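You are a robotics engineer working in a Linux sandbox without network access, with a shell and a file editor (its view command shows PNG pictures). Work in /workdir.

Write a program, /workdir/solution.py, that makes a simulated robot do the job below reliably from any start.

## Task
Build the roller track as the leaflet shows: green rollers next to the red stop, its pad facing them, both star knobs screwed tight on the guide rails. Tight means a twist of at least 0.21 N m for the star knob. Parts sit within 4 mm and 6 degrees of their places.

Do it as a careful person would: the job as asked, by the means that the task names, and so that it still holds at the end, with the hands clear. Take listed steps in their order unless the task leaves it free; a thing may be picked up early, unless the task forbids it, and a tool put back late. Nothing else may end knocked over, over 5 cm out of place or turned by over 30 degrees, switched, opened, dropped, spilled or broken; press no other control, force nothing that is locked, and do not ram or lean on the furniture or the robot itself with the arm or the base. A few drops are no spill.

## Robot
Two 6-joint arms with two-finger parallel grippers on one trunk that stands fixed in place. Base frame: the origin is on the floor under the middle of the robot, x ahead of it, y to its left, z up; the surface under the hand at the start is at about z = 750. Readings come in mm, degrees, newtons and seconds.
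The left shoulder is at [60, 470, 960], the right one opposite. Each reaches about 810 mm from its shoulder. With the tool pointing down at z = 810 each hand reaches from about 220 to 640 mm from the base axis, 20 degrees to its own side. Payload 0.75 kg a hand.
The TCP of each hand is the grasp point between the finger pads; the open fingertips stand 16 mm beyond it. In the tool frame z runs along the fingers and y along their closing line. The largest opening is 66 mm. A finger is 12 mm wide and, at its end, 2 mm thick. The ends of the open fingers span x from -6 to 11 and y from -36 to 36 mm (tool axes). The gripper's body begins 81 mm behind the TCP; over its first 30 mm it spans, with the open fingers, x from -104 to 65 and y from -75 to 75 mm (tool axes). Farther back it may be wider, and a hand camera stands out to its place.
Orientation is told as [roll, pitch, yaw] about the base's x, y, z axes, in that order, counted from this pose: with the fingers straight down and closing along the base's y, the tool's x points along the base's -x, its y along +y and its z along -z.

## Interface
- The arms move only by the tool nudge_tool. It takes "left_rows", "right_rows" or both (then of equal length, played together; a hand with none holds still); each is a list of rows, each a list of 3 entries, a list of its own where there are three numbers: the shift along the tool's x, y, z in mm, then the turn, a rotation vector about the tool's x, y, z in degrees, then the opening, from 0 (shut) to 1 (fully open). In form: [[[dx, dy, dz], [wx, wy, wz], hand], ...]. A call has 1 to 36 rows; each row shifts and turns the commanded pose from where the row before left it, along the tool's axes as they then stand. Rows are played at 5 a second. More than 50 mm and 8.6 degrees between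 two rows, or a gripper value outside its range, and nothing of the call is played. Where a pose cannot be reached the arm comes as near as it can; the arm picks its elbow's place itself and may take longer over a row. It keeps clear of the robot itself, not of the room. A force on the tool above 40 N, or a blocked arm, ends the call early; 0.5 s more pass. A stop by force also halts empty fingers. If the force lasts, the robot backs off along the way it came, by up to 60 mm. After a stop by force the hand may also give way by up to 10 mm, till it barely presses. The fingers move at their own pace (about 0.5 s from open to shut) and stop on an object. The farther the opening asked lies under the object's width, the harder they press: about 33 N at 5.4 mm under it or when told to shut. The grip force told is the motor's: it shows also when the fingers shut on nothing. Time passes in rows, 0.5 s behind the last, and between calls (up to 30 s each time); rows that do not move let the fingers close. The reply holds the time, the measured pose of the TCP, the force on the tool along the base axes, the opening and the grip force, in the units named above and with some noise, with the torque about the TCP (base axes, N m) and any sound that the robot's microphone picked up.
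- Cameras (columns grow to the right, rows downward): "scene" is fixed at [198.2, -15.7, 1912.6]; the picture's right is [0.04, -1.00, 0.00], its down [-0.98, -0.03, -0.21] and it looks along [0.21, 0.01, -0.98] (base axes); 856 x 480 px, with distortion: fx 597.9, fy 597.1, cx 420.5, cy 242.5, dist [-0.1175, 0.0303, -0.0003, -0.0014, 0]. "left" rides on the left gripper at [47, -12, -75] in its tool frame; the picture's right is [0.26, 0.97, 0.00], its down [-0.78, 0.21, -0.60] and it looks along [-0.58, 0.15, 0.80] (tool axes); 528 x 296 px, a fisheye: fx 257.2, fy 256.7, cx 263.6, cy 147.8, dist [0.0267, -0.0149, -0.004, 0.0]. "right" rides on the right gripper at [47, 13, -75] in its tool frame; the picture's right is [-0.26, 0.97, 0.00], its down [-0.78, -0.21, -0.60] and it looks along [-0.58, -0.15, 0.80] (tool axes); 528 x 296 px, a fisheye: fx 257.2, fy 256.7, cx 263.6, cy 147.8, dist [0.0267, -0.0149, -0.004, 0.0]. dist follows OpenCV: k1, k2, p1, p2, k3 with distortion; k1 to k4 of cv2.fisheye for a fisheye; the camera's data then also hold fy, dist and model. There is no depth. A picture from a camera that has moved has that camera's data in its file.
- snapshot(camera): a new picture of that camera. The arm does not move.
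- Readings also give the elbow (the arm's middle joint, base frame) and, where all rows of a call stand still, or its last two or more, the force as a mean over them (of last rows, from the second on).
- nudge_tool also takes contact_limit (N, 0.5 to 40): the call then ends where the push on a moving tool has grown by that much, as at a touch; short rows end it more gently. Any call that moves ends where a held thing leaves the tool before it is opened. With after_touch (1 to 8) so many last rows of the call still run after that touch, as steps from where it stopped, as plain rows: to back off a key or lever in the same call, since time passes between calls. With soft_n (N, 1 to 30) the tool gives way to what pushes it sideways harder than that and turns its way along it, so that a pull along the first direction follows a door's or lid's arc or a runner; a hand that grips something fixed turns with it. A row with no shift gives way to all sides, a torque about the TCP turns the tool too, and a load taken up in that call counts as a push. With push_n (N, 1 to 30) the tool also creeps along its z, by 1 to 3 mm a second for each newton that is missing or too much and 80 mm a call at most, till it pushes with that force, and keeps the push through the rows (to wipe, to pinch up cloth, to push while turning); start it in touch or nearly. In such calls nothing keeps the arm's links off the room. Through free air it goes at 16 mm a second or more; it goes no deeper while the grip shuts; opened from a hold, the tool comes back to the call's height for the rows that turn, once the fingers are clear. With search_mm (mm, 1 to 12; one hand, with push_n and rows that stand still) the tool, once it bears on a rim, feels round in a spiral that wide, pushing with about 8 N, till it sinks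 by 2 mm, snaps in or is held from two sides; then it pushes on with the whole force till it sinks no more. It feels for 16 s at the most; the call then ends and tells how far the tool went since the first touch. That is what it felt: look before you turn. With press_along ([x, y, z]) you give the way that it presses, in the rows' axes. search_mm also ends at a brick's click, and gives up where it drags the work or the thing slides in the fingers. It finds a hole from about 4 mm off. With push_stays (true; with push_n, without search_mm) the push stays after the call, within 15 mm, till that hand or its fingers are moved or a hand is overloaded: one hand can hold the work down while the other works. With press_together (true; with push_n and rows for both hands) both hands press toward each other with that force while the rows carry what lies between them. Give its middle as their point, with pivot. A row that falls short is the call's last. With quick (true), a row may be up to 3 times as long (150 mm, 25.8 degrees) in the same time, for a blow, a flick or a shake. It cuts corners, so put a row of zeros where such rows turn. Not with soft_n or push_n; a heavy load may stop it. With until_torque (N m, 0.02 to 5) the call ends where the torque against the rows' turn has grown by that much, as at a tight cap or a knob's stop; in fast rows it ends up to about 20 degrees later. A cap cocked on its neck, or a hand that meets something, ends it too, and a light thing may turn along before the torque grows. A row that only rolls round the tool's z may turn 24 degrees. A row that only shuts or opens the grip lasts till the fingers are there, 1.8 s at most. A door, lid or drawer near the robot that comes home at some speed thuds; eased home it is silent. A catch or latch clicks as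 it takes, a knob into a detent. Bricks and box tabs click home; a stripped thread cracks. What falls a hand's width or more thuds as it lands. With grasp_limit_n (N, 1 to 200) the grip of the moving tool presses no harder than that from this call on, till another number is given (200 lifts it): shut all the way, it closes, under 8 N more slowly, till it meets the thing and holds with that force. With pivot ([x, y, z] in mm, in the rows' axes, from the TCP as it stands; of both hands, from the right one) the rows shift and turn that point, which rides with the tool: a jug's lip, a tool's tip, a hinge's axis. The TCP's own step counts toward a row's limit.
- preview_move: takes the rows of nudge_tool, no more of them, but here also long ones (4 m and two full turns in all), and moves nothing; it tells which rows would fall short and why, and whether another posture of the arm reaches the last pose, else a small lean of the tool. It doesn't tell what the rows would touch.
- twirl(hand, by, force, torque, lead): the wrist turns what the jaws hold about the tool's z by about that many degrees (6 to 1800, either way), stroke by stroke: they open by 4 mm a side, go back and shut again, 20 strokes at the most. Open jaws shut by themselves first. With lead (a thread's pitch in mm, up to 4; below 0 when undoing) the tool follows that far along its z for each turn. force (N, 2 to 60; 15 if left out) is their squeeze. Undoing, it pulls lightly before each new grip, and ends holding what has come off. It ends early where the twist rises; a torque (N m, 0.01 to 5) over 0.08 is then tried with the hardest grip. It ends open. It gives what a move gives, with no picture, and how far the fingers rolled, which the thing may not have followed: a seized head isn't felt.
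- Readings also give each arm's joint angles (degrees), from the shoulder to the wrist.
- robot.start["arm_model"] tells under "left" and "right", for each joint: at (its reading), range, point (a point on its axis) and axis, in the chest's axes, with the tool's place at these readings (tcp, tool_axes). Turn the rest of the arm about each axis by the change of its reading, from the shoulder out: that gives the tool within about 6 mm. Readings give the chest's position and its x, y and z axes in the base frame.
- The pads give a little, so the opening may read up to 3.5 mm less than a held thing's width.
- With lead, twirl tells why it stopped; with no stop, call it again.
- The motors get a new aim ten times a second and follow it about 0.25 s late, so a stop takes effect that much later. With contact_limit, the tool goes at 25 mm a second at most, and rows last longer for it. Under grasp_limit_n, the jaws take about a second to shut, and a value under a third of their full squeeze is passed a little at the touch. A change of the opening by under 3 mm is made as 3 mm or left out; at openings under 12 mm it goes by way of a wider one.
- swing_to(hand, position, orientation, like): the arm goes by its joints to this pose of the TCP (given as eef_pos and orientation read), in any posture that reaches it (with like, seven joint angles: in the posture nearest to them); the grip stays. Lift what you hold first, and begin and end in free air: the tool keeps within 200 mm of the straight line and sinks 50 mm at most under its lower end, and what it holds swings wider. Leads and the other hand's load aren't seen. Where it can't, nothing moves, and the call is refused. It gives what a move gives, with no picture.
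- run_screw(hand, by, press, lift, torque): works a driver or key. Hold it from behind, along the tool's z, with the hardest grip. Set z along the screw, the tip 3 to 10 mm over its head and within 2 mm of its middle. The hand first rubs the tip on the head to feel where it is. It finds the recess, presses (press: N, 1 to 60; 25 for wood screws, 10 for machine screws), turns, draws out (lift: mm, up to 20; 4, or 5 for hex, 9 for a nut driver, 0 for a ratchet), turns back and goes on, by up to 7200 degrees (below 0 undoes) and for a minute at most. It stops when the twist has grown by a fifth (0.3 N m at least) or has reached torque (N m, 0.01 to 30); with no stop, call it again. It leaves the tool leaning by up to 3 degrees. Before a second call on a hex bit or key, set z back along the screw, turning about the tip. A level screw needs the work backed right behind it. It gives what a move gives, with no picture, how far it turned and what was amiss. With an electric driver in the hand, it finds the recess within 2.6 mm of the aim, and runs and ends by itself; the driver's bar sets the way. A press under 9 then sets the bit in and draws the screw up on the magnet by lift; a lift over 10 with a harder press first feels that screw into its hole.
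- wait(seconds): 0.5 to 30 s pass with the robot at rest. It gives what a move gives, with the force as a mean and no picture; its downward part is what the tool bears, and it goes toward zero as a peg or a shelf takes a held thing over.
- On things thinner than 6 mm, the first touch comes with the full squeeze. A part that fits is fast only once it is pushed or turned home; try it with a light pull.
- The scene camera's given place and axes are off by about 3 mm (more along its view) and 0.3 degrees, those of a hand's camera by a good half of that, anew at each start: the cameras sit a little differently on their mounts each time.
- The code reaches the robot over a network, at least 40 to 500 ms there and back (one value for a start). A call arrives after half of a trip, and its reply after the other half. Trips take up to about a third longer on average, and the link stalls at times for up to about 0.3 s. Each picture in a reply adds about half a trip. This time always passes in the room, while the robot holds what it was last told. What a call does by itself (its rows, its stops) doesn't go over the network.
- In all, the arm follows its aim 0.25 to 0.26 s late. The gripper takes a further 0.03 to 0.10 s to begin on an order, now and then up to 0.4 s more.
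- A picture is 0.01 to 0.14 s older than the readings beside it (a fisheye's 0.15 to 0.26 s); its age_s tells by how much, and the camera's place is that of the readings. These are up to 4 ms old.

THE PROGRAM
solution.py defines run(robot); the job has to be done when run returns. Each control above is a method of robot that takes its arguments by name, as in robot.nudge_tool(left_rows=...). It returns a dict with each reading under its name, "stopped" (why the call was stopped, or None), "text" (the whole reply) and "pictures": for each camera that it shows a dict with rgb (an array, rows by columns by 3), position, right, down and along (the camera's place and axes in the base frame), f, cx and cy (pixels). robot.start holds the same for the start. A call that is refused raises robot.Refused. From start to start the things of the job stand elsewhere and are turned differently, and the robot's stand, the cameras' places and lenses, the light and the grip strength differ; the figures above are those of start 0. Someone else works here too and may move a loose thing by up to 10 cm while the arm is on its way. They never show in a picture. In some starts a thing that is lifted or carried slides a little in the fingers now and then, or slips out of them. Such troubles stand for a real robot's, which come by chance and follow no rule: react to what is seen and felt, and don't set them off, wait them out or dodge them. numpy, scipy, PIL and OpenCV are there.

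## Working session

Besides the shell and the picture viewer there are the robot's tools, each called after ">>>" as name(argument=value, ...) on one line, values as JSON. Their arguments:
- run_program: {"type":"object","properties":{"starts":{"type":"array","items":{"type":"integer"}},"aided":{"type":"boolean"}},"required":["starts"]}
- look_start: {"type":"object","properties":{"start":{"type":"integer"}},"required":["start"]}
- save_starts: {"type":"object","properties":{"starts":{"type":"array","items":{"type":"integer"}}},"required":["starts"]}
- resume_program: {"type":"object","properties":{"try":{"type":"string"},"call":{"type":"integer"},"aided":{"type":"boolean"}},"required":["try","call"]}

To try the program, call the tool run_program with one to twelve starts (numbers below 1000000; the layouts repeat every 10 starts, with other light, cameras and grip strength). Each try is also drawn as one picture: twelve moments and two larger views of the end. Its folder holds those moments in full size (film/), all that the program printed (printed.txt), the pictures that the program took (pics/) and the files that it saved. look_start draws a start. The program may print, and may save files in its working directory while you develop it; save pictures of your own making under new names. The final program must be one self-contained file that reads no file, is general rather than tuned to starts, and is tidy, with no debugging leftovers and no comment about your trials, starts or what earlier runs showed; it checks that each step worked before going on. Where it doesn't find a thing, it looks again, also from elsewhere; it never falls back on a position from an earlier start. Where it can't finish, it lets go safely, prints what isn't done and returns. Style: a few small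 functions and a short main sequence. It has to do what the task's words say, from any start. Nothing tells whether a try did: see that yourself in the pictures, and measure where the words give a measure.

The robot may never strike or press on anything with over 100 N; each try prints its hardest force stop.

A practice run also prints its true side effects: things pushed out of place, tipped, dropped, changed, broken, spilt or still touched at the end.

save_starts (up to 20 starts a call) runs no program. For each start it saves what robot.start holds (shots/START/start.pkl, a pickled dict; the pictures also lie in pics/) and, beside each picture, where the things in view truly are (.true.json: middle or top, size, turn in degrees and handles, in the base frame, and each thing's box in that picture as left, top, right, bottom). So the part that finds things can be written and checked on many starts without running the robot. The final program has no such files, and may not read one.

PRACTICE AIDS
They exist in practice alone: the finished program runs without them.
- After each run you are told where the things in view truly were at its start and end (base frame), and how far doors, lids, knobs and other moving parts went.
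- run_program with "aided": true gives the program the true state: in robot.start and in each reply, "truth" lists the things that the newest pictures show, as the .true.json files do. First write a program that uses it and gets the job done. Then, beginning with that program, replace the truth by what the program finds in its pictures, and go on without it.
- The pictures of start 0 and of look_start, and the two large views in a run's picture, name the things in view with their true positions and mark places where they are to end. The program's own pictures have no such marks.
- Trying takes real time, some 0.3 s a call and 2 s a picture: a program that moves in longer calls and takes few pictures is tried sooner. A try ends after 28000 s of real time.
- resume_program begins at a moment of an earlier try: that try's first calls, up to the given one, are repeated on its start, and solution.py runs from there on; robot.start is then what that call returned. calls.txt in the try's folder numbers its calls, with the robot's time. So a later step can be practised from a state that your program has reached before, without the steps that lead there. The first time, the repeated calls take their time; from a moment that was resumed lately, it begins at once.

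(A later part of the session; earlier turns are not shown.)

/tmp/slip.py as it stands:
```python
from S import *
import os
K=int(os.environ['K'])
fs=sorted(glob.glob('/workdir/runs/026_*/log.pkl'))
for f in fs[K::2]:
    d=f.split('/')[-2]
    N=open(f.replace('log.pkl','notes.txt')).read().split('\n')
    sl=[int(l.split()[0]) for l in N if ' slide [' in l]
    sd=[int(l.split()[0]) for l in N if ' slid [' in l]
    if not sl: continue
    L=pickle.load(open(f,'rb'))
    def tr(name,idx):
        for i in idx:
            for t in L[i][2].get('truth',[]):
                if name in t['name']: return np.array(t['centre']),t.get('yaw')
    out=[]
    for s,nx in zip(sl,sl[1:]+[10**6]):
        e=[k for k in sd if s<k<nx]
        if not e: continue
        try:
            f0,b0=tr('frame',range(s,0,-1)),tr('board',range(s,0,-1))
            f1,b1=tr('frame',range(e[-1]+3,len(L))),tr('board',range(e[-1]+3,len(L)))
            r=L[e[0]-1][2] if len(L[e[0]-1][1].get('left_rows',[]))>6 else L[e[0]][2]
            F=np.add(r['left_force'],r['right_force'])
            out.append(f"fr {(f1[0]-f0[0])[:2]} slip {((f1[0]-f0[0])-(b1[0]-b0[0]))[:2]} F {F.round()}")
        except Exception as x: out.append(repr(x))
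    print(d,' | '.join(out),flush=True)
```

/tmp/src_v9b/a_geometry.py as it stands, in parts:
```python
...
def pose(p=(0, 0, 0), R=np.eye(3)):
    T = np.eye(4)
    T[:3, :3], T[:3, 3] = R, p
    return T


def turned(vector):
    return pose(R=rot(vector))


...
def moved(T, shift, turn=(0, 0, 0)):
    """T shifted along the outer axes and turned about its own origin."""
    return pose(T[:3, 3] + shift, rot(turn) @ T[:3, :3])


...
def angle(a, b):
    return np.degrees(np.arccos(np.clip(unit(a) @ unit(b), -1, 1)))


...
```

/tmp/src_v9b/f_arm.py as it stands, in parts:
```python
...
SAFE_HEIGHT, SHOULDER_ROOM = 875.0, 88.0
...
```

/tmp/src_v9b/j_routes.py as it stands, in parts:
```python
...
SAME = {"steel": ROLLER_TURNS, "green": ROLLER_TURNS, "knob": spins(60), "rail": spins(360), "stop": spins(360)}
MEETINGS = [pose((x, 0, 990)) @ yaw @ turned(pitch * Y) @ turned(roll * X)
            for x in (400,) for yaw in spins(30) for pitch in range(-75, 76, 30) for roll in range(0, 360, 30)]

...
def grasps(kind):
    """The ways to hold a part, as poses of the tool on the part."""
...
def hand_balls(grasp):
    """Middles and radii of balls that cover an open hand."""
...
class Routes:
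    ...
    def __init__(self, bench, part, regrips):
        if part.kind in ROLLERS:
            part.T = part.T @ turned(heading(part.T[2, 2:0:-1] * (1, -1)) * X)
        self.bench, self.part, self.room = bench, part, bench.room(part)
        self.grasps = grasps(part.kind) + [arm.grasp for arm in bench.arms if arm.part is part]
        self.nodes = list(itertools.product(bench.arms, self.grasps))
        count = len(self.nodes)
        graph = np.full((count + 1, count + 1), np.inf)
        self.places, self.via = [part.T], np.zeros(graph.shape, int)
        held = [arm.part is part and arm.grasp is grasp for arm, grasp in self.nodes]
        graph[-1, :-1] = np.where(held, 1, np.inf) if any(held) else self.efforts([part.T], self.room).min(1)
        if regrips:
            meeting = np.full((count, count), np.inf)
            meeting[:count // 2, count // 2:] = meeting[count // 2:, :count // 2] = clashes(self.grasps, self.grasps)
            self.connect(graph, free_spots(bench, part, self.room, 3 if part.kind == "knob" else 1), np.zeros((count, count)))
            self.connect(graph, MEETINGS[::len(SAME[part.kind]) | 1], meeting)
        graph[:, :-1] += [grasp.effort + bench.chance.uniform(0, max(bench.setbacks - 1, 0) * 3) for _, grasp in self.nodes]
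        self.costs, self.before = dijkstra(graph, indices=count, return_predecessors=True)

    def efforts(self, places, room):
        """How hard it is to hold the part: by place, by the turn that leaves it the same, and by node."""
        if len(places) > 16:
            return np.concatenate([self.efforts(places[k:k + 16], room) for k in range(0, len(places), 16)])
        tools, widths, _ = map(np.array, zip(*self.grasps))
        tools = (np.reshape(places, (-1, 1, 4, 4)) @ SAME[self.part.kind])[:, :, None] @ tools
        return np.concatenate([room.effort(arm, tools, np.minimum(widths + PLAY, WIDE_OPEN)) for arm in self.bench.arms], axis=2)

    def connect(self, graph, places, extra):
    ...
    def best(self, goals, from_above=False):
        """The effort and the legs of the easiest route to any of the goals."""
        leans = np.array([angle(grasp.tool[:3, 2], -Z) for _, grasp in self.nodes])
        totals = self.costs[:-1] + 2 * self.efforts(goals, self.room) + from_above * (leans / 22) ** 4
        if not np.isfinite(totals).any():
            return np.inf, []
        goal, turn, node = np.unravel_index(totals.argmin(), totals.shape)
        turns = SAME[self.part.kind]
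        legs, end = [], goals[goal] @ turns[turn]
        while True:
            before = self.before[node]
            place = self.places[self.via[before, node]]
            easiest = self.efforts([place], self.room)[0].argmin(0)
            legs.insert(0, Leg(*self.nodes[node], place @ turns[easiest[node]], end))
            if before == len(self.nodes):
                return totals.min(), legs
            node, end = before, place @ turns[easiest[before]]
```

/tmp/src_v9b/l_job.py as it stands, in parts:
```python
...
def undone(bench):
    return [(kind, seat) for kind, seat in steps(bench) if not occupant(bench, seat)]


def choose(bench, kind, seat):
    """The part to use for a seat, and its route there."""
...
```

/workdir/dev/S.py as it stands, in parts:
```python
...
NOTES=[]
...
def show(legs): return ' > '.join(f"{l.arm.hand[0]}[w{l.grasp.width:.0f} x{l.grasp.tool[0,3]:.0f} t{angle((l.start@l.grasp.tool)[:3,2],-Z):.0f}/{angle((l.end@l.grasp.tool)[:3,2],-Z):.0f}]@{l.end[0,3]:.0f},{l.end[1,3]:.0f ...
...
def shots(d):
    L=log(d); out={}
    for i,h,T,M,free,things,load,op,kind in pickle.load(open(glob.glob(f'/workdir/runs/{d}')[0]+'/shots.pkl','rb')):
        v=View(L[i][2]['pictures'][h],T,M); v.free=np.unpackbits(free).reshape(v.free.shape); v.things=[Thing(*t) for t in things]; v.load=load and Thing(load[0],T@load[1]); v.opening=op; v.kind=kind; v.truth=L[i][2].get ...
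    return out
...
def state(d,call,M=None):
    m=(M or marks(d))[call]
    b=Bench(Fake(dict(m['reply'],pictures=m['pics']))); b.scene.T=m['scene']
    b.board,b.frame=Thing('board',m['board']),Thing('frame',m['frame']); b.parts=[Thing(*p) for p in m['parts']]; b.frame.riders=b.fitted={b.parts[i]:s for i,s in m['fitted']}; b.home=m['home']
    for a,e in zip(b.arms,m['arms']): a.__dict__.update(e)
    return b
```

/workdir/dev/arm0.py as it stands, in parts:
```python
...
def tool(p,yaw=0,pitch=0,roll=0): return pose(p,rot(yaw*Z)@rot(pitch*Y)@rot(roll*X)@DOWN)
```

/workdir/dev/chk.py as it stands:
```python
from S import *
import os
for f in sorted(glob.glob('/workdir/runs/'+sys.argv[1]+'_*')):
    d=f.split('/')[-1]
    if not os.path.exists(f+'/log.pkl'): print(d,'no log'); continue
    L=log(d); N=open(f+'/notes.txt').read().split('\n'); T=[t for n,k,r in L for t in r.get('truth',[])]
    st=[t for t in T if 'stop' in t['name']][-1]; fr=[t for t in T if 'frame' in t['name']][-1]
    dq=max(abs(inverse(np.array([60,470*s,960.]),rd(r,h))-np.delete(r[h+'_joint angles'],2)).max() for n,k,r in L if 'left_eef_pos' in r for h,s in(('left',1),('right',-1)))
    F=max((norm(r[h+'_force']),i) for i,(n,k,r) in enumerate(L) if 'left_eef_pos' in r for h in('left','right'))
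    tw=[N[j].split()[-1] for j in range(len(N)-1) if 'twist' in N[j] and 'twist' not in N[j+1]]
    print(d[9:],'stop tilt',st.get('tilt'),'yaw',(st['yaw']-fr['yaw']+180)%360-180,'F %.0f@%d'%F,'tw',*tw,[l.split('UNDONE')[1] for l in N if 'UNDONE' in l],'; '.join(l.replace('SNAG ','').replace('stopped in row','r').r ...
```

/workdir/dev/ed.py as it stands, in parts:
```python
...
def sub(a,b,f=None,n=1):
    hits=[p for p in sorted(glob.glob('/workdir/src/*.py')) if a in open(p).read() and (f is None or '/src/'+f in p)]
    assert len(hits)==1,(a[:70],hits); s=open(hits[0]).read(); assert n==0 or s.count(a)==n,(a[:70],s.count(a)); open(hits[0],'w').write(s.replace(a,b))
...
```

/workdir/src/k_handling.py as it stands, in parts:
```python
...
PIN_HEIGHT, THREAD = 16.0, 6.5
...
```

>>> run_program(starts=[141,161,152,162,163,154,164,158], aided=true)

```text
start 141: the program ran to its end; ended at 1122 s after 569 calls; force stops 0; side effects: none; picture: runs/028_start141/film.png
truly, at the start (base frame, mm): blue track frame middle [521.0, 4.0, 803.0], turned 81.0 degrees; steel roller middle [465.0, 244.0, 777.0], turned -90.0 degrees; steel roller middle [471.0, 571.0, 765.0], turned -114.0 degrees; steel roller middle [625.0, 244.0, 777.0], turned -90.0 degrees; steel roller middle [549.0, 491.0, 765.0], turned -53.0 degrees; green brake roller middle [465.0, 309.0, 777.0], turned -90.0 degrees; green brake roller middle [625.0, 309.0, 777.0], turned -90.0 degrees; red end stop middle [627.0, -478.0, 780.0], turned -95.0 degrees; yellow guide rail middle [545.0, -256.0, 772.0], turned -180.0 degrees; yellow guide rail middle [545.0, -322.0, 772.0], turned -180.0 degrees; star knob middle [460.0, -373.0, 775.0], turned 1.0 degrees; star knob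 middle [485.0, -446.0, 775.0], turned 0.0 degrees; roller track board middle [545.0, -20.0, 762.0], turned -90.0 degrees
truly, at the end (base frame, mm): blue track frame middle [506.0, 5.0, 803.0], turned 80.0 degrees; steel roller middle [481.0, -143.0, 805.0], turned 80.0 degrees; steel roller middle [508.0, 11.0, 805.0], turned -100.0 degrees; steel roller middle [489.0, -91.0, 805.0], turned 80.0 degrees; steel roller middle [500.0, -40.0, 805.0], turned 80.0 degrees; green brake roller middle [515.0, 62.0, 805.0], turned -99.0 degrees; green brake roller middle [523.0, 114.0, 805.0], turned -100.0 degrees; red end stop middle [532.0, 154.0, 822.0], turned 81.0 degrees; yellow guide rail middle [428.0, 19.0, 822.0], turned 81.0 degrees; yellow guide rail middle [585.0, -8.0, 822.0], turned 81.0 degrees; star knob middle [580.0, -38.0, 845.0], turned 143.0 degrees; star knob middle [422.0, -11.0, 845.0], turned 148.0 degrees
Looking again after a snag: a steel roller is not where it was thought to be

start 161: the program ran to its end; ended at 1333 s after 598 calls; force stops 0; side effects: none; picture: runs/028_start161/film.png
truly, at the start (base frame, mm): blue track frame middle [521.0, 4.0, 803.0], turned 81.0 degrees; steel roller middle [465.0, 244.0, 777.0], turned -90.0 degrees; steel roller middle [471.0, 571.0, 765.0], turned -114.0 degrees; steel roller middle [625.0, 244.0, 777.0], turned -90.0 degrees; steel roller middle [549.0, 491.0, 765.0], turned -53.0 degrees; green brake roller middle [465.0, 309.0, 777.0], turned -90.0 degrees; green brake roller middle [625.0, 309.0, 777.0], turned -90.0 degrees; red end stop middle [627.0, -478.0, 780.0], turned -95.0 degrees; yellow guide rail middle [545.0, -256.0, 772.0], turned -180.0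 degrees; yellow guide rail middle [545.0, -322.0, 772.0], turned -180.0 degrees; star knob middle [460.0, -373.0, 775.0], turned 1.0 degrees; star knob middle [485.0, -446.0, 775.0], turned 0.0 degrees; roller track board middle [545.0, -20.0, 762.0], turned -90.0 degrees
truly, at the end (base frame, mm): blue track frame middle [504.0, 2.0, 803.0], turned 81.0 degrees; steel roller middle [479.0, -146.0, 805.0], turned 81.0 degrees; steel roller middle [504.0, 8.0, 805.0], turned -99.0 degrees; steel roller middle [490.0, -95.0, 805.0], turned 81.0 degrees; steel roller middle [498.0, -43.0, 805.0], turned 81.0 degrees; green brake roller middle [515.0, 59.0, 805.0], turned -100.0 degrees; green brake roller middle [524.0, 110.0, 805.0], turned -99.0 degrees; red end stop middle [529.0, 152.0, 822.0], turned 81.0 degrees; yellow guide rail middle [425.0, 16.0, 822.0], turned 81.0 degrees; yellow guide rail middle [584.0, -11.0, 822.0], turned 81.0 degrees; star knob middle [578.0, -41.0, 845.0], turned 145.0 degrees; star knob middle [420.0, -15.0, 845.0], turned -52.0 degrees
Looking again after a snag: stopped in row 4 (left hand): the held thing left the tool; the commanded pose is now the measured one
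Looking again after a snag: right hand out of reach, approached as far as the arm can

start 152: the program ran to its end; ended at 1206 s after 600 calls; force stops 0; side effects: none; picture: runs/028_start152/film.png
truly, at the start (base frame, mm): blue track frame middle [442.0, 42.0, 803.0], turned -55.0 degrees; steel roller middle [365.0, 294.0, 777.0], turned -90.0 degrees; steel roller middle [368.0, 483.0, 776.0], turned 150.0 degrees; steel roller middle [525.0, 294.0, 777.0], turned -90.0 degrees; steel roller middle [525.0, 424.0, 777.0], turned -90.0 degrees; green brake roller middle [365.0, 359.0, 777.0], turned -90.0 degrees; green brake roller middle [525.0, 359.0, 777.0], turned -90.0 degrees; red end stop middle [526.0, -477.0, 766.0], turned 90.0 degrees; yellow guide rail middle [445.0, -206.0, 772.0], turned -180.0 degrees; yellow guide rail middle [445.0, -272.0, 772.0], turned -180.0 degrees; star knob middle [321.0, -472.0, 763.0], turned 51.0 degrees; star knob middle [374.0, -325.0, 775.0], turned 147.0 degrees; roller track board middle [445.0, 30.0, 762.0], turned -90.0 degrees
truly, at the end (base frame, mm): blue track frame middle [442.0, 42.0, 803.0], turned -55.0 degrees; steel roller middle [445.0, 36.0, 805.0], turned 125.0 degrees; steel roller middle [356.0, 166.0, 805.0], turned 125.0 degrees; steel roller middle [416.0, 80.0, 805.0], turned 125.0 degrees; steel roller middle [387.0, 123.0, 805.0], turned 125.0 degrees; green brake roller middle [475.0, -5.0, 805.0], turned -55.0 degrees; green brake roller middle [504.0, -49.0, 805.0], turned -55.0 degrees; red end stop middle [529.0, -83.0, 822.0], turned -55.0 degrees; yellow guide rail middle [377.0, -2.0, 822.0], turned -55.0 degrees; yellow guide rail middle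 [507.0, 87.0, 822.0], turned -55.0 degrees; star knob middle [359.0, 21.0, 845.0], turned -6.0 degrees; star knob middle [490.0, 113.0, 845.0], turned 9.0 degrees
truly, parts that move: bottom left locker door turns from 0 (shut) to 100 (open) degrees: 0 at the start, 0 to 0 on the way, 0 at the end
Looking again after a snag: a star knob is not where it was thought to be
Looking again after a snag: a star knob is not where it was thought to be

start 162: the program ran to its end; ended at 1199 s after 585 calls; force stops 0; side effects: none; picture: runs/028_start162/film.png
truly, at the start (base frame, mm): blue track frame middle [442.0, 42.0, 803.0], turned -55.0 degrees; steel roller middle [365.0, 294.0, 777.0], turned -90.0 degrees; steel roller middle [368.0, 483.0, 776.0], turned 150.0 degrees; steel roller middle [525.0, 295.0, 777.0], turned -90.0 degrees; steel roller middle [525.0, 425.0, 777.0], turned -90.0 degrees; green brake roller middle [365.0, 359.0, 777.0], turned -90.0 degrees; green brake roller middle [525.0, 360.0, 777.0], turned -90.0 degrees; red end stop middle [526.0, -476.0, 766.0], turned 90.0 degrees; yellow guide rail middle [445.0, -206.0, 772.0], turned -180.0 degrees; yellow guide rail middle [445.0, -272.0, 772.0], turned -180.0 degrees; star knob middle [321.0, -472.0, 763.0], turned 51.0 degrees; star knob middle [374.0, -325.0, 775.0], turned 147.0 degrees; roller track board middle [445.0, 30.0, 762.0], turned -90.0 degrees
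truly, at the end (base frame, mm): blue track frame middle [442.0, 42.0, 803.0], turned -55.0 degrees; steel roller middle [446.0, 39.0, 805.0], turned -55.0 degrees; steel roller middle [355.0, 164.0, 805.0], turned 125.0 degrees; steel roller middle [414.0, 79.0, 805.0], turned 125.0 degrees; steel roller middle [386.0, 123.0, 805.0], turned 125.0 degrees; green brake roller middle [475.0, -5.0, 805.0], turned 125.0 degrees; green brake roller middle [504.0, -48.0, 805.0], turned -55.0 degrees; red end stop middle [527.0, -84.0, 822.0], turned -55.0 degrees; yellow guide rail middle [376.0, -4.0, 822.0], turned -55.0 degrees; yellow guide rail middle [508.0, 88.0, 822.0], turned -55.0 degrees; star knob middle [359.0, 21.0, 845.0], turned 10.0 degrees; star knob middle [490.0, 113.0, 845.0], turned -4.0 degrees
truly, parts that move: bottom left locker door turns from 0 (shut) to 100 (open) degrees: 0 at the start, 0 to 0 on the way, 0 at the end; middle left locker door turns from 0 (shut) to 100 (open) degrees: 0 at the start, 0 to 0 on the way, 0 at the end
Looking again after a snag: the part is not plainly in its place
Looking again after a snag: a star knob is not where it was thought to be
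Looking again after a snag: a star knob is not where it was thought to be

start 163: the program ran to its end; ended at 1207 s after 627 calls; force stops 0; side effects: none; picture: runs/028_start163/film.png
truly, at the start (base frame, mm): blue track frame middle [561.0, 34.0, 803.0], turned 79.0 degrees; steel roller middle [465.0, 294.0, 777.0], turned -90.0 degrees; steel roller middle [504.0, 478.0, 777.0], turned -89.0 degrees; steel roller middle [625.0, 295.0, 777.0], turned -90.0 degrees; steel roller middle [693.0, 469.0, 777.0], turned 3.0 degrees; green brake roller middle [465.0, 359.0, 777.0], turned -90.0 degrees; green brake roller middle [625.0, 360.0, 777.0], turned -90.0 degrees; red end stop middle [700.0, -321.0, 792.0], turned -89.0 degrees; yellow guide rail middle [545.0, -206.0, 772.0], turned -180.0 degrees; yellow guide rail middle [545.0, -272.0, 772.0], turned -180.0 degrees; star knob middle [432.0, -392.0, 775.0], turned 126.0 degrees; star knob middle [493.0, -330.0, 775.0], turned 3.0 degrees; roller track board middle [545.0, 30.0, 762.0], turned -90.0 degrees
truly, at the end (base frame, mm): blue track frame middle [545.0, 34.0, 803.0], turned 79.0 degrees; steel roller middle [517.0, -113.0, 805.0], turned -101.0 degrees; steel roller middle [537.0, -11.0, 805.0], turned -101.0 degrees; steel roller middle [526.0, -62.0, 805.0], turned 79.0 degrees; steel roller middle [546.0, 40.0, 805.0], turned 79.0 degrees; green brake roller middle [557.0, 90.0, 805.0], turned -101.0 degrees; green brake roller middle [566.0, 142.0, 805.0], turned -101.0 degrees; red end stop middle [574.0, 184.0, 822.0], turned 79.0 degrees; yellow guide rail middle [467.0, 49.0, 822.0], turned 79.0 degrees; yellow guide rail middle [624.0, 19.0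, 822.0], turned 79.0 degrees; star knob middle [461.0, 20.0, 845.0], turned 144.0 degrees; star knob middle [618.0, -11.0, 845.0], turned -95.0 degrees
truly, parts that move: middle left locker door turns from 0 (shut) to 100 (open) degrees: 0 at the start, 0 to 0 on the way, 0 at the end; bottom left locker door turns from 0 (shut) to 100 (open) degrees: 0 at the start, 0 to 0 on the way, 0 at the end
Looking again after a snag: stopped in row 4 (right hand): the held thing left the tool; the commanded pose is now the measured one
Looking again after a snag: stopped in row 5 (right hand): the held thing left the tool; the commanded pose is now the measured one
Looking again after a snag: a guide rail is not where it was thought to be

start 154: the program ran to its end; ended at 1069 s after 552 calls; force stops 0; side effects: none; picture: runs/028_start154/film.png
truly, at the start (base frame, mm): blue track frame middle [474.0, -40.0, 803.0], turned -89.0 degrees; steel roller middle [365.0, 244.0, 777.0], turned -90.0 degrees; steel roller middle [466.0, 522.0, 765.0], turned 59.0 degrees; steel roller middle [525.0, 244.0, 777.0], turned -90.0 degrees; steel roller middle [569.0, 561.0, 765.0], turned -73.0 degrees; green brake roller middle [365.0, 309.0, 777.0], turned -90.0 degrees; green brake roller middle [525.0, 309.0, 777.0], turned -90.0 degrees; red end stop middle [562.0, -516.0, 760.0], turned 98.0 degrees; yellow guide rail middle [445.0, -256.0, 772.0], turned -180.0 degrees; yellow guide rail middle [445.0, -322.0, 772.0], turned -180.0 degrees; star knob middle [275.0, -362.0, 775.0], turned 2.0 degrees; star knob middle [366.0, -432.0, 775.0], turned -128.0 degrees; roller track board middle [445.0, -20.0, 762.0], turned -90.0 degrees
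truly, at the end (base frame, mm): blue track frame middle [458.0, -45.0, 803.0], turned -90.0 degrees; steel roller middle [458.0, -51.0, 805.0], turned 90.0 degrees; steel roller middle [458.0, 53.0, 805.0], turned -89.0 degrees; steel roller middle [458.0, 0.0, 805.0], turned -89.0 degrees; steel roller middle [456.0, 105.0, 805.0], turned -90.0 degrees; green brake roller middle [458.0, -155.0, 805.0], turned -90.0 degrees; green brake roller middle [458.0, -103.0, 805.0], turned 90.0 degrees; red end stop middle [460.0, -197.0, 822.0], turned -90.0 degrees; yellow guide rail middle [538.0, -44.0, 822.0], turned -90.0 degrees; yellow guide rail middle [378.0, -46.0, 822.0], turned -89.0 degrees; star knob middle [537.0, -15.0, 845.0], turned 99.0 degrees; star knob middle [377.0, -16.0, 845.0], turned -158.0 degrees
truly, parts that move: middle left locker door turns from 0 (shut) to 100 (open) degrees: 0 at the start, 0 to 0 on the way, 0 at the end; bottom left locker door turns from 0 (shut) to 100 (open) degrees: 0 at the start, 0 to 0 on the way, 0 at the end

start 164: the program ran to its end; ended at 1222 s after 603 calls; force stops 0; side effects: none; picture: runs/028_start164/film.png
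truly, at the start (base frame, mm): blue track frame middle [474.0, -40.0, 803.0], turned -89.0 degrees; steel roller middle [365.0, 244.0, 777.0], turned -90.0 degrees; steel roller middle [466.0, 522.0, 765.0], turned 59.0 degrees; steel roller middle [525.0, 244.0, 777.0], turned -90.0 degrees; steel roller middle [569.0, 561.0, 765.0], turned -73.0 degrees; green brake roller middle [365.0, 309.0, 777.0], turned -90.0 degrees; green brake roller middle [525.0, 309.0, 777.0], turned -90.0 degrees; red end stop middle [562.0, -516.0, 760.0], turned 98.0 degrees; yellow guide rail middle [445.0, -256.0, 772.0], turned -180.0 degrees; yellow guide rail middle [445.0, -322.0, 772.0], turned -180.0 degrees; star knob middle [275.0, -362.0, 775.0], turned 2.0 degrees; star knob middle [366.0, -432.0, 775.0], turned -128.0 degrees; roller track board middle [445.0, -20.0, 762.0], turned -90.0 degrees
truly, at the end (base frame, mm): blue track frame middle [458.0, -41.0, 803.0], turned -90.0 degrees; steel roller middle [457.0, -47.0, 805.0], turned 90.0 degrees; steel roller middle [459.0, 57.0, 805.0], turned -90.0 degrees; steel roller middle [458.0, 5.0, 805.0], turned -90.0 degrees; steel roller middle [457.0, 109.0, 805.0], turned -90.0 degrees; green brake roller middle [456.0, -151.0, 805.0], turned -90.0 degrees; green brake roller middle [459.0, -99.0, 805.0], turned 90.0 degrees; red end stop middle [458.0, -193.0, 822.0], turned -90.0 degrees; yellow guide rail middle [537.0, -42.0, 822.0], turned -90.0 degrees; yellow guide rail middle [377.0, -42.0, 822.0], turned -90.0 degrees; star knob middle [538.0, -11.0, 845.0], turned -144.0 degrees; star knob middle [378.0, -11.0, 845.0], turned -160.0 degrees
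truly, parts that move: bottom left locker door turns from 0 (shut) to 100 (open) degrees: 0 at the start, 0 to 0 on the way, 0 at the end; middle left locker door turns from 0 (shut) to 100 (open) degrees: 0 at the start, 0 to 0 on the way, 0 at the end
Looking again after a snag: stopped in row 4 (left hand): the held thing left the tool; the commanded pose is now the measured one

start 158: the program ran to its end; ended at 1117 s after 549 calls; force stops 0; side effects: none; picture: runs/028_start158/film.png
truly, at the start (base frame, mm): blue track frame middle [487.0, 64.0, 803.0], turned 87.0 degrees; steel roller middle [365.0, 294.0, 777.0], turned -90.0 degrees; steel roller middle [405.0, 587.0, 765.0], turned -125.0 degrees; steel roller middle [525.0, 295.0, 777.0], turned -90.0 degrees; steel roller middle [575.0, 585.0, 765.0], turned -125.0 degrees; green brake roller middle [365.0, 359.0, 777.0], turned -90.0 degrees; green brake roller middle [525.0, 360.0, 777.0], turned -90.0 degrees; red end stop middle [461.0, -436.0, 780.0], turned -81.0 degrees; yellow guide rail middle [445.0, -206.0, 772.0], turned -180.0 degrees; yellow guide rail middle [445.0, -272.0, 772.0], turned -180.0 degrees; star knob middle [357.0, -491.0, 763.0], turned 107.0 degrees; star knob middle [379.0, -344.0, 775.0], turned -126.0 degrees; roller track board middle [445.0, 30.0, 762.0], turned -90.0 degrees; leaflet middle [773.0, -35.0, 883.0], turned -97.0 degrees
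truly, at the end (base frame, mm): blue track frame middle [471.0, 61.0, 803.0], turned 87.0 degrees; steel roller middle [461.0, -89.0, 805.0], turned 87.0 degrees; steel roller middle [470.0, 15.0, 805.0], turned 87.0 degrees; steel roller middle [467.0, -38.0, 805.0], turned -93.0 degrees; steel roller middle [471.0, 67.0, 805.0], turned -93.0 degrees; green brake roller middle [474.0, 119.0, 805.0], turned 87.0 degrees; green brake roller middle [477.0, 171.0, 805.0], turned -93.0 degrees; red end stop middle [481.0, 212.0, 822.0], turned 86.0 degrees; yellow guide rail middle [391.0, 65.0, 822.0], turned 86.0 degrees; yellow guide rail middle [552.0, 57.0, 822.0], turned 87.0 degrees; star knob middle [390.0, 36.0, 845.0], turned 133.0 degrees; star knob middle [549.0, 26.0, 845.0], turned 13.0 degrees
truly, parts that move: bottom left locker door turns from 0 (shut) to 100 (open) degrees: 0 at the start, 0 to 0 on the way, 0 at the end; middle left locker door turns from 0 (shut) to 100 (open) degrees: 0 at the start, 0 to 0 on the way, 0 at the end
Looking again after a snag: a star knob is not where it was thought to be
```

```bash
cd /workdir/dev; python3 chk.py 028; sed -i "s#026_#028_#" /tmp/slip.py; ./two /tmp/slip.py | sort; grep -B9 -A1 "SNAG right hand" ../runs/028_start161/notes.txt | cut -c1-130; echo; grep -B7 "SNAG knob" ../runs/028_start1[56]2/notes.txt ../runs/028_start158/notes.txt -h | grep -vE "slip\?|MARK" | cut -c1-130
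```

```text
141 stop tilt 0 yaw 1.0 F 30@70 tw 0.45 0.38 [' []'] 49 steel
152 stop tilt 0 yaw 0.0 F 26@137 tw 0.40 0.39 [' []'] 448 knob; 492 knob
154 stop tilt 0 yaw 0.0 F 27@538 tw 0.39 0.48 [' []'] 
158 stop tilt 0 yaw -1.0 F 27@534 tw 0.38 0.49 [' []'] 432 knob
161 stop tilt 0 yaw 0.0 F 30@583 tw 0.38 0.40 [' []'] 38 r 4 (left hand): the held thing left the tool; th; 80 right hand out of reach, approached as far as the
162 stop tilt 0 yaw 0.0 F 27@176 tw 0.40 0.41 [' []'] 76 is not plainly in its place; 427 knob; 470 knob
163 stop tilt 0 yaw 0.0 F 32@613 tw 0.42 0.43 [' []'] 112 r 4 (right hand): the held thing left the tool; ; 376 r 5 (right hand): the held thing left the tool; ; 398 rail
164 stop tilt 0 yaw 0.0 F 28@51 tw 0.41 0.39 [' []'] 143 r 4 (left hand): the held thing left the tool; t
028_start141 fr [-103. -115.] slip [-2. -1.] F [11. 31. 11.] | fr [ 88. 116.] slip [0. 1.] F [ -1. -23.   1.]
028_start154 fr [ -62. -141.] slip [-2. -2.] F [ 6. 32.  9.] | fr [ 47. 136.] slip [0. 0.] F [ -5. -37.  -6.]
028_start158 fr [ -56. -202.] slip [-1. -4.] F [ 4. 35. -0.] | fr [ 41. 199.] slip [-2.  2.] F [ -2. -34.   2.]
028_start161 fr [-105. -125.] slip [-2. -1.] F [10. 33. 10.] | fr [ 90. 124.] slip [1. 2.] F [-11. -34.  -2.]
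028_start163 fr [-104. -196.] slip [-2. -1.] F [ 6. 31.  6.] | fr [ 88. 196.] slip [0. 0.] F [-11. -29.   0.]
028_start164 fr [ -67. -147.] slip [-3. -2.] F [ 6. 36. 12.] | fr [ 51. 146.] slip [0. 1.] F [ -4. -33.  -6.]
69 choose steel inf 0
69 choose steel 31.77 2
69 leg left steel 30 [401. 134. 777.] [400. 0. 990.]
71   look steel [-0. 0.1 0.2 -0.3 0.1 -0. ] 0.81 65 arm [-0.1 -0. -0. ]
73   look steel [ 0. 0.2 -0. -0.5 0. -0.2] 0.77 57 arm [0. 0. 0.]
75   at grasp [-0.2 0.2 0.2 0. 0. 0.2]
76   closed 29.00 30
77 MARK 0
79 leg right steel 30 [400. 0. 990.] [ 502. -141. 805.]
80 SNAG right hand out of reach, approached as far as the arm can
91   again board [-0.1 -2.8 -0. 0. 0. -0.2] 0.84

437   closed 30.00 33
440 leg left knob 30 [400. 0. 990.] [361. 22. 851.]
442   look knob [ 0.3 0.7 -0.8 -0. 0.2 -0.4] 0.41 52 arm [-0.1 0. 0.1]
444   look knob [ 1.5 2. -0. -0.1 0.4 -0. ] 0.31 79 arm [-0.2 -0. 0.1]
447   at grasp [ 2.7 1.9 -0.8 0.2 -0.5 0.2]
448   closed 36.20 30
448 SNAG knob
--
479   closed 31.60 33
482 leg left knob 30 [400. 0. 990.] [361. 22. 851.]
484   look knob [ 0.3 0.6 0.3 -0. 7.2 0. ] 0.41 47 arm [-0.1 0. -0.1]
486   look knob [ 2.1 5.5 2.6 0. 2. -0.5] 0.30 84 arm [-0.2 -0.1 -0. ]
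491   at grasp [ 4.7 2.6 0.6 -0.4 0.6 0.9]
492   closed 37.30 30
492 SNAG knob
--
416   closed 31.50 33
419 leg left knob 30 [400. 0. 990.] [358. 20. 852.]
421   look knob [-0. 4.9 -3. -0. -7.7 -1.7] 0.29 63 arm [-0.1 -0.1 0.1]
423   look knob [ 2.4 1.2 -0.6 -0.1 -3. 1.2] 0.35 83 arm [-0. 0. 0.2]
426   at grasp [5.8 3.5 0.1 0. 0.1 0.7]
427   closed 35.80 30
427 SNAG knob
--
459   closed 31.50 33
462 leg left knob 30 [400. 0. 990.] [357. 19. 852.]
464   look knob [ -3.2 2.6 -1.1 -0.1 -17.9 -2.8] 0.27 59 arm [-0. -0.1 0.2]
466   look knob [ 2.4 4. 1.4 0.1 6.9 -2.3] 0.38 79 arm [-0.2 -0.1 0.1]
469   at grasp [ 4. 2.7 0.4 0.2 -0.3 0.5]
470   closed 35.80 30
470 SNAG knob
--
423 choose knob 29.55 1
423 choose knob 18.62 2
423 leg right knob 17.20 [ 363. -597. 777.] [ 458. -401. 776.]
425   look knob [ 0.4 1.1 0.3 -2.6 -4.3 0. ] 0.96 83 arm [-0.1 -0.1 -0.1]
427   look knob [ 0.6 0.2 -0.1 2.7 5.3 -0.8] 0.81 104 arm [ 0. 0. -0.1]
431   at grasp [ 1.9 -0.4 1. -0.5 -0.4 0.4]
432   closed 27.00 17.20
432 SNAG knob
```

```bash
cd /workdir/dev; for s in 152 162; do awk '$1>=470' ../runs/028_start$s/notes.txt | grep -E "leg|choose|closed|look knob|at grasp|SNAG" | head -24 | cut -c1-120; echo; done; cat util.py | head -30; ./py <<'E'
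ims=[]
for d,idx in (('028_start152',(442,444,486)),('028_start162',(421,423,466))):
    Sx=shots(d)
    for i in idx:
        v=Sx[i]; im=cv2.resize(v.lens['rgb'],None,fx=2.5,fy=2.5,interpolation=cv2.INTER_CUBIC); im=(255*(im/255.)**0.6).astype(np.uint8)
        ims.append(im[40:600,340:980])
cv2.imwrite('/tmp/knobhand.png',np.vstack([np.hstack(ims[:3]),np.hstack(ims[3:])])[...,::-1])
E
```

```text
472   look knob [ 1.9 1.1 1.3 -0. -0.1 -0.3] 0.95 76 arm [-0. -0.1 -0.2]
472 choose knob inf 0
472 choose knob 15.89 2
472 leg right knob 33 [ 419. -389. 775.] [400. 0. 990.]
474   look knob [ 0.4 -0.1 0.8 -0. -0.1 0.1] 0.96 76 arm [-0. -0. -0.2]
476   look knob [-0.2 0.1 -0.1 -0. -0. -0.1] 0.97 117 arm [ 0. -0. 0.]
478   at grasp [ 0.4 -0. 0.2 -0.1 -0.1 -0.3]
479   closed 31.60 33
482 leg left knob 30 [400. 0. 990.] [361. 22. 851.]
484   look knob [ 0.3 0.6 0.3 -0. 7.2 0. ] 0.41 47 arm [-0.1 0. -0.1]
486   look knob [ 2.1 5.5 2.6 0. 2. -0.5] 0.30 84 arm [-0.2 -0.1 -0. ]
491   at grasp [ 4.7 2.6 0.6 -0.4 0.6 0.9]
492   closed 37.30 30
492 SNAG knob
507 leg right knob 33 [400. 0. 990.] [ 342. -389. 774.]
516   look knob [-0.8 0.6 0.8 -0. -0.1 -0.2] 0.96 75 arm [ 0. 0. -0.1]
516 choose knob inf 0
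516 choose knob 16.43 2
516 leg right knob 17.20 [ 341. -389. 775.] [400. 0. 990.]
518   look knob [-0. 0.6 -0. -0. -0. -0.4] 0.97 71 arm [ 0. -0. 0.]
520   look knob [-0.4 -0.5 -0.5 -0. 0. 0.4] 0.97 92 arm [0.1 0.1 0.1]
523   at grasp [ 1.2 -0.1 -0.1 -0.1 -0. -0.3]
524   closed 17.00 17.20
527 leg left knob 33 [400. 0. 990.] [361. 22. 851.]

470   closed 35.80 30
470 SNAG knob
485 leg right knob 33 [400. 0. 990.] [ 292. -377. 774.]
495   look knob [ 2.3 -0.9 1.4 0.1 -0.1 0.2] 0.94 77 arm [-0.1 0. -0.2]
495 choose knob inf 0
495 choose knob 16.64 2
495 leg right knob 30 [ 292. -377. 775.] [400. 0. 990.]
497   look knob [ 0.2 -0.2 1.5 0.1 0. -0.5] 0.94 73 arm [-0. 0. -0.2]
499   look knob [-0.2 0.3 0.5 0. 0.1 0. ] 0.94 110 arm [ 0. -0. -0.1]
502   at grasp [ 1. -0.5 -0. -0.3 -0.1 0.1]
503   closed 32.00 30
506 leg left knob 33 [400. 0. 990.] [357. 19. 852.]
508   look knob [-0.2 2.2 -1.1 0.1 -1.1 -0.8] 0.77 25 arm [ 0. -0. -0.5]
510   look knob [ 1. 1.2 -0.4 -0.4 3.2 2.5] 0.79 30 arm [ 0. 0. -0.4]
514   at grasp [-0.1 -1.1 0. -0.2 0.2 -0.1]
515   closed 35.30 33
539   look knob [ 0.3 0.7 -0.1 -0. -0. 0.9] 0.97 96 arm [-0. -0.1 -0. ]
546   at grasp [-0.9 0.8 0. 0. -0.1 -0. ]
549   closed 28.30 31
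553   closed 29.70 31
557   closed 30.10 31
561   closed 28.60 31
565   closed 30.20 31
569   closed 30.10 31

import numpy as np, cv2, pickle, glob
def load(n):
    d=glob.glob(f'/workdir/runs/{n:03d}_*')[0]
    L=pickle.load(open(d+'/log.pkl','rb'))
    return L
def pic(L,i,c=None):
    p=L[i][2]['pictures']; return p[c] if c else list(p.values())[0]
def sheet(ims,cols,name='a',s=1.0,labels=None,gamma=1.0):
    o=[]
    for k,im in enumerate(ims):
        im=cv2.resize(np.ascontiguousarray(im),None,fx=s,fy=s,interpolation=cv2.INTER_CUBIC if s>1 else cv2.INTER_AREA)
        if gamma!=1: im=(255*(im/255.)**gamma).astype(np.uint8)
        if labels is not None: cv2.putText(im,str(labels[k]),(4,16),0,0.55,(255,0,255),2)
        o.append(im)
    H=max(i.shape[0] for i in o); W=max(i.shape[1] for i in o)
    o=[np.pad(i,((0,H-i.shape[0]),(0,W-i.shape[1]),(0,0))) for i in o]
    while len(o)%cols: o.append(o[0]*0)
    cv2.imwrite(f'/workdir/v/{name}.png',np.vstack([np.hstack(o[i:i+cols]) for i in range(0,len(o),cols)])[...,::-1])
def plot(x,y,c=None,W=260,H=200,title=''):
    x,y=np.array(x,float),np.array(y,float); im=np.full((H,W,3),255,np.uint8)
    x0,x1,y0,y1=min(x.min(),0),max(x.max(),0)+1e-9,min(y.min(),0),max(y.max(),0)+1e-9
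    f=lambda a,b:(int(10+(a-x0)/(x1-x0)*(W-20)),int(H-15-(b-y0)/(y1-y0)*(H-30)))
    cv2.line(im,f(x0,0),f(x1,0),(150,)*3); cv2.line(im,f(0,y0),f(0,y1),(150,)*3)
    for i in range(len(x)):
        k=0 if c is None else float(np.clip(c[i],-1,1)); cv2.circle(im,f(x[i],y[i]),2,(int(128+127*k),int(160-160*abs(k)),int(128-127*k)),-1)
    cv2.putText(im,f'{title} x {x0:.2f}..{x1:.2f} y {y0:.2f}..{y1:.2f}',(2,10),0,.36,(0,0,0)); cv2.rectangle(im,(0,0),(W-1,H-1),(0,0,0))
    return im
```

View /tmp/knobhand.png

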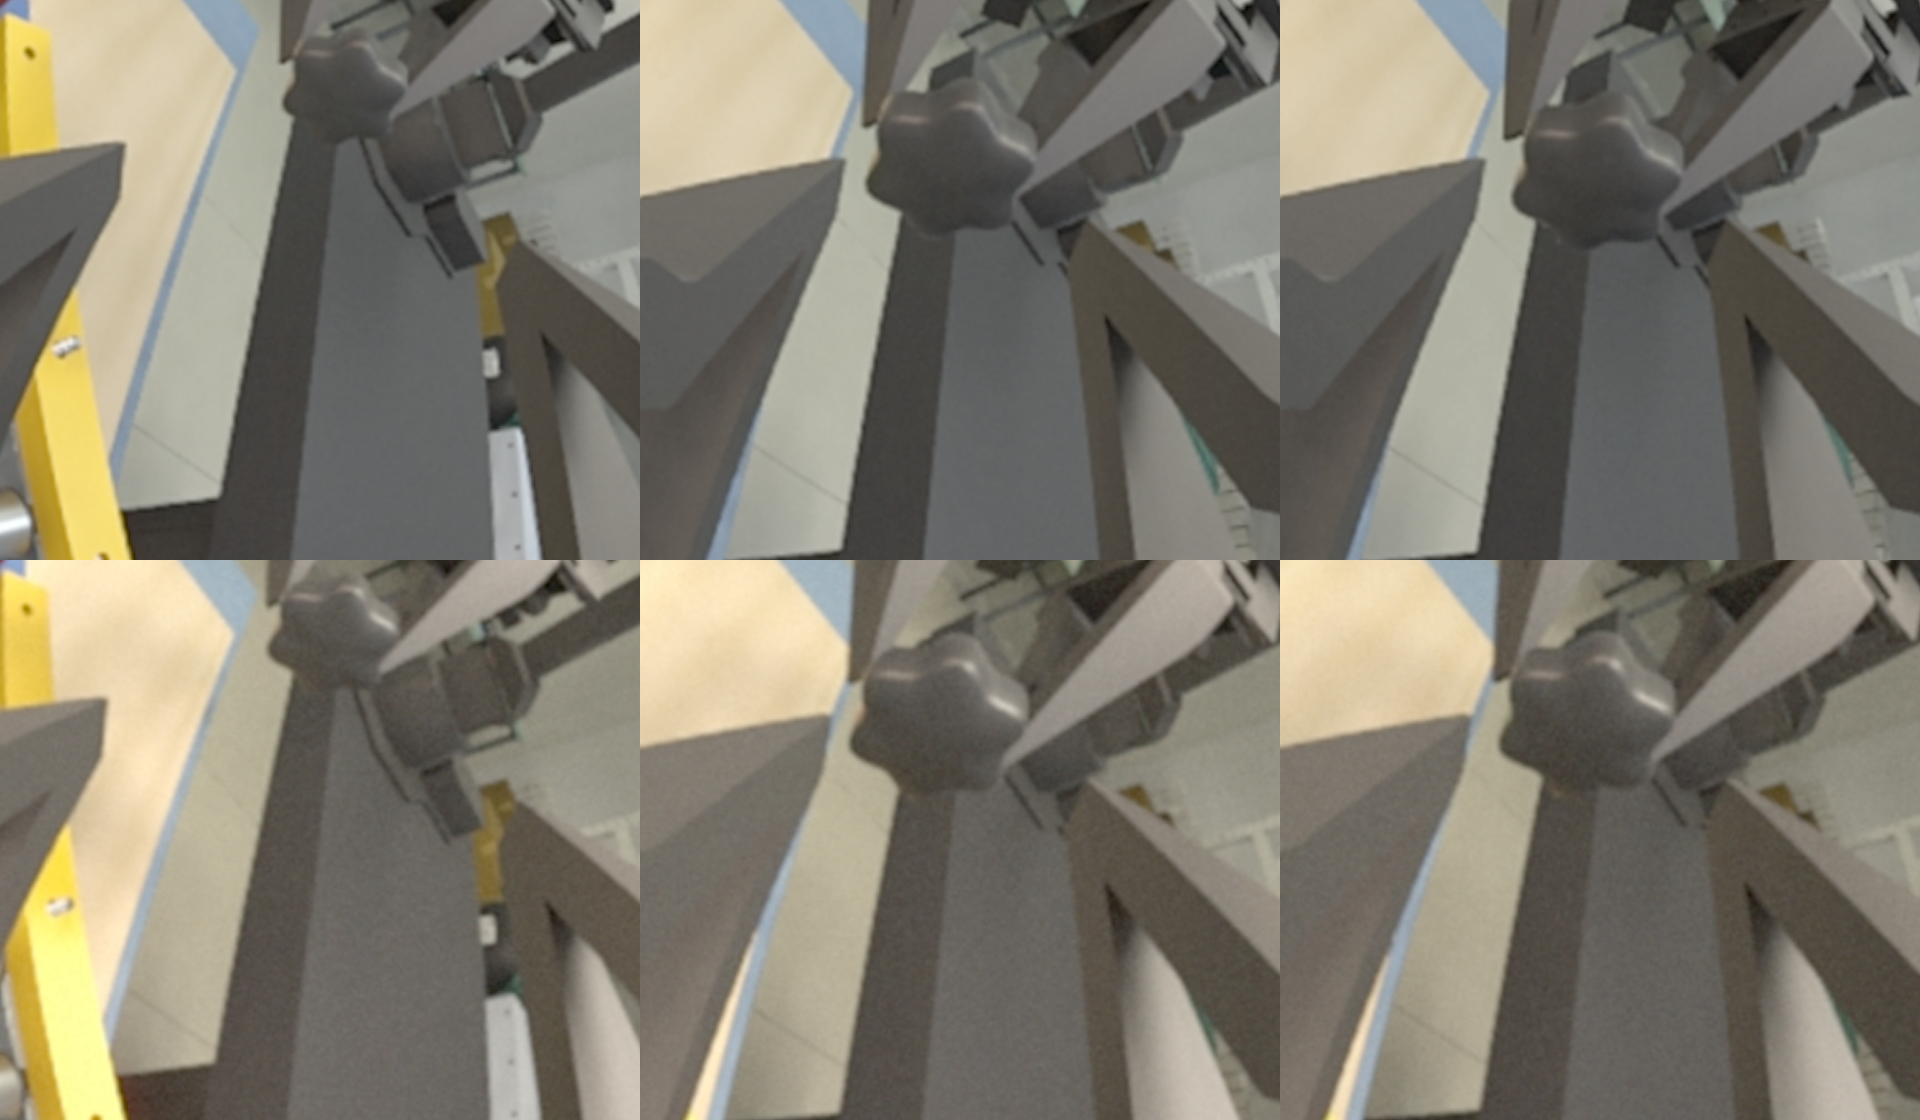

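```bash
cd /workdir/dev; cat >> S.py <<'E'
def gap(g,h):
    (m,r),(n,s)=hand_balls(g),hand_balls(h); return (cdist(m,n)-r[:,None]-s).min()
E
./py <<'E'
for d,c,kind in (('028_start152',472,'knob'),('028_start152',516,'knob'),('028_start162',495,'knob'),('024_start122',209,'stop'),('024_start124',217,'stop'),('028_start161',69,'steel')):
    b=state(d,c); k,seat=undone(b)[0]; place=moved(seat,THREAD*Z) if k=='knob' else seat
    p,legs=choose(b,k,place); print(d,c,NOTES[-1],show(legs),[round(gap(a.grasp,c.grasp),1) for a,c in zip(legs,legs[1:])],[round(angle(a.grasp.tool[:3,1],c.grasp.tool[:3,1])) for a,c in zip(legs,legs[1:])],[round(angle(a.grasp.tool[:3,2],c.grasp.tool[:3,2])) for a,c in zip(legs,legs[1:])])
G=grasps('knob'); top=[g for g in G if angle(g.tool[:3,2],-Z)<20]
import collections
best=collections.defaultdict(lambda:-99)
for g in top:
    for h in G: best[g.width,round(g.tool[2,3]),h.width,round(angle(h.tool[:3,2],-Z))]=max(best[g.width,round(g.tool[2,3]),h.width,round(angle(h.tool[:3,2],-Z))],gap(g,h))
print([(k,round(float(v),1)) for k,v in sorted(best.items()) if v>0 and k[3]<=105])
E
```

```text
028_start152 472 choose knob 15.89 2 r[w33 x0 t30/61]@400,0^ > l[w30 x2 t79/15]@361,22 [np.float64(10.7)] [90] [147]
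028_start152 516 choose knob 15.89 2 r[w33 x0 t30/61]@400,0^ > l[w30 x2 t79/15]@361,22 [np.float64(10.7)] [90] [147]
028_start162 495 choose knob 15.70 2 r[w33 x0 t30/61]@400,0^ > l[w30 x-2 t79/15]@357,19 [np.float64(10.7)] [90] [147]
024_start122 209 choose stop 29.80 3 r[w60 x3 t19/58]@400,0^ > l[w12 x-37 t66/68]@400,0^ > r[w20 x11 t68/30]@532,-90 [np.float64(14.7), np.float64(34.1)] [90, 0] [94, 135]
024_start124 217 choose stop 28.22 3 r[w60 x-40 t1/52]@400,0^ > l[w20 x17 t58/15]@325,12 > r[w20 x-17 t15/15]@476,-195 [np.float64(18.2), np.float64(-51.0)] [90, 180] [90, 30]
028_start161 69 choose steel 19.99 2 l[w30 x-3 t14/15]@403,136 > r[w30 x-5 t31/30]@502,-141 [np.float64(-64.8)] [180] [15]
[((30, 11, 17.2, 105), 2.1), ((30, 11, 33, 90), 3.3), ((30, 11, 33, 105), 4.7), ((30, 12, 17.2, 105), 1.5), ((30, 12, 33, 90), 3.0), ((30, 12, 33, 105), 4.2), ((30, 15, 17.2, 90), 1.0), ((30, 15, 17.2, 105), 4.2), ((30, 15, 33, 90), 3.6), ((30, 15, 33, 105), 5.5), ((33, 11, 17.2, 105), 1.5), ((33, 11, 30, 105), 2.9), ((33, 12, 17.2, 105), 2.0), ((33, 12, 30, 90), 1.9), ((33, 12, 30, 105), 3.2), ((33, 15, 17.2, 90), 0.4), ((33, 15, 17.2, 105), 4.6), ((33, 15, 30, 90), 2.7), ((33, 15, 30, 105), 4.5)]
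```

```bash
cd /workdir/dev; python3 - <<'E'
from ed import *
sub('self.connect(graph, MEETINGS[::len(SAME[part.kind]) | 1], meeting)','self.connect(graph, MEETINGS, meeting)')
sub('''    def efforts(self, places, room):
''','''    def turns(self, place):
        """The turns that leave the part the same; in the air there is only one, since two hands must agree on it."""
        return SAME[self.part.kind][:None if place[2, 3] < SAFE_HEIGHT else 1]

    def efforts(self, places, room):
''')
sub('(np.reshape(places, (-1, 1, 4, 4)) @ SAME[self.part.kind])[:, :, None] @ tools','np.array([place @ self.turns(place) for place in places])[:, :, None] @ tools')
sub('''        turns = SAME[self.part.kind]
        legs, end = [], goals[goal] @ turns[turn]
''','''        legs, end = [], goals[goal] @ self.turns(goals[goal])[turn]
''')
sub('''            easiest = self.efforts([place], self.room)[0].argmin(0)
''','''            turns, easiest = self.turns(place), self.efforts([place], self.room)[0].argmin(0)
''')
sub('''MEETINGS = [pose((x, 0, 990)) @ yaw @ turned(pitch * Y) @ turned(roll * X)
            for x in (400,) for yaw''','''MEETINGS = [pose((400, 0, 990)) @ yaw @ turned(pitch * Y) @ turned(roll * X)
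            for yaw''')
E
sed -n 68,135p ../src/j_routes.py
```

```text
    return spots


class Routes:
    """The easiest ways to get a part into each grasp of each arm, by setting it down or handing it over if need be."""

    def __init__(self, bench, part, regrips):
        if part.kind in ROLLERS:
            part.T = part.T @ turned(heading(part.T[2, 2:0:-1] * (1, -1)) * X)
        self.bench, self.part, self.room = bench, part, bench.room(part)
        self.grasps = grasps(part.kind) + [arm.grasp for arm in bench.arms if arm.part is part]
        self.nodes = list(itertools.product(bench.arms, self.grasps))
        count = len(self.nodes)
        graph = np.full((count + 1, count + 1), np.inf)
        self.places, self.via = [part.T], np.zeros(graph.shape, int)
        held = [arm.part is part and arm.grasp is grasp for arm, grasp in self.nodes]
        graph[-1, :-1] = np.where(held, 1, np.inf) if any(held) else self.efforts([part.T], self.room).min(1)
        if regrips:
            meeting = np.full((count, count), np.inf)
            meeting[:count // 2, count // 2:] = meeting[count // 2:, :count // 2] = clashes(self.grasps, self.grasps)
            self.connect(graph, free_spots(bench, part, self.room, 3 if part.kind == "knob" else 1), np.zeros((count, count)))
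            self.connect(graph, MEETINGS, meeting)
        graph[:, :-1] += [grasp.effort + bench.chance.uniform(0, max(bench.setbacks - 1, 0) * 3) for _, grasp in self.nodes]
        self.costs, self.before = dijkstra(graph, indices=count, return_predecessors=True)

    def turns(self, place):
        """The turns that leave the part the same; in the air there is only one, since two hands must agree on it."""
        return SAME[self.part.kind][:None if place[2, 3] < SAFE_HEIGHT else 1]

    def efforts(self, places, room):
        """How hard it is to hold the part: by place, by the turn that leaves it the same, and by node."""
        if len(places) > 16:
            return np.concatenate([self.efforts(places[k:k + 16], room) for k in range(0, len(places), 16)])
        tools, widths, _ = map(np.array, zip(*self.grasps))
        tools = np.array([place @ self.turns(place) for place in places])[:, :, None] @ tools
        return np.concatenate([room.effort(arm, tools, np.minimum(widths + PLAY, WIDE_OPEN)) for arm in self.bench.arms], axis=2)

    def connect(self, graph, places, extra):
        for T, efforts in zip(places, self.efforts(places, self.bench.room(self.part, margin=STRAY)).min(1)):
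            able = np.flatnonzero(np.isfinite(efforts))
            pairs = np.ix_(able, able)
            costs = efforts[able, None] + efforts[able] + extra[pairs] + REGRIP
            self.via[pairs] = np.where(costs < graph[pairs], len(self.places), self.via[pairs])
            graph[pairs] = np.minimum(costs, graph[pairs])
            self.places.append(T)

    def best(self, goals, from_above=False):
        """The effort and the legs of the easiest route to any of the goals."""
        leans = np.array([angle(grasp.tool[:3, 2], -Z) for _, grasp in self.nodes])
        totals = self.costs[:-1] + 2 * self.efforts(goals, self.room) + from_above * (leans / 22) ** 4
        if not np.isfinite(totals).any():
            return np.inf, []
        goal, turn, node = np.unravel_index(totals.argmin(), totals.shape)
        legs, end = [], goals[goal] @ self.turns(goals[goal])[turn]
        while True:
            before = self.before[node]
            place = self.places[self.via[before, node]]
            turns, easiest = self.turns(place), self.efforts([place], self.room)[0].argmin(0)
            legs.insert(0, Leg(*self.nodes[node], place @ turns[easiest[node]], end))
            if before == len(self.nodes):
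                return totals.min(), legs
            node, end = before, place @ turns[easiest[before]]
```

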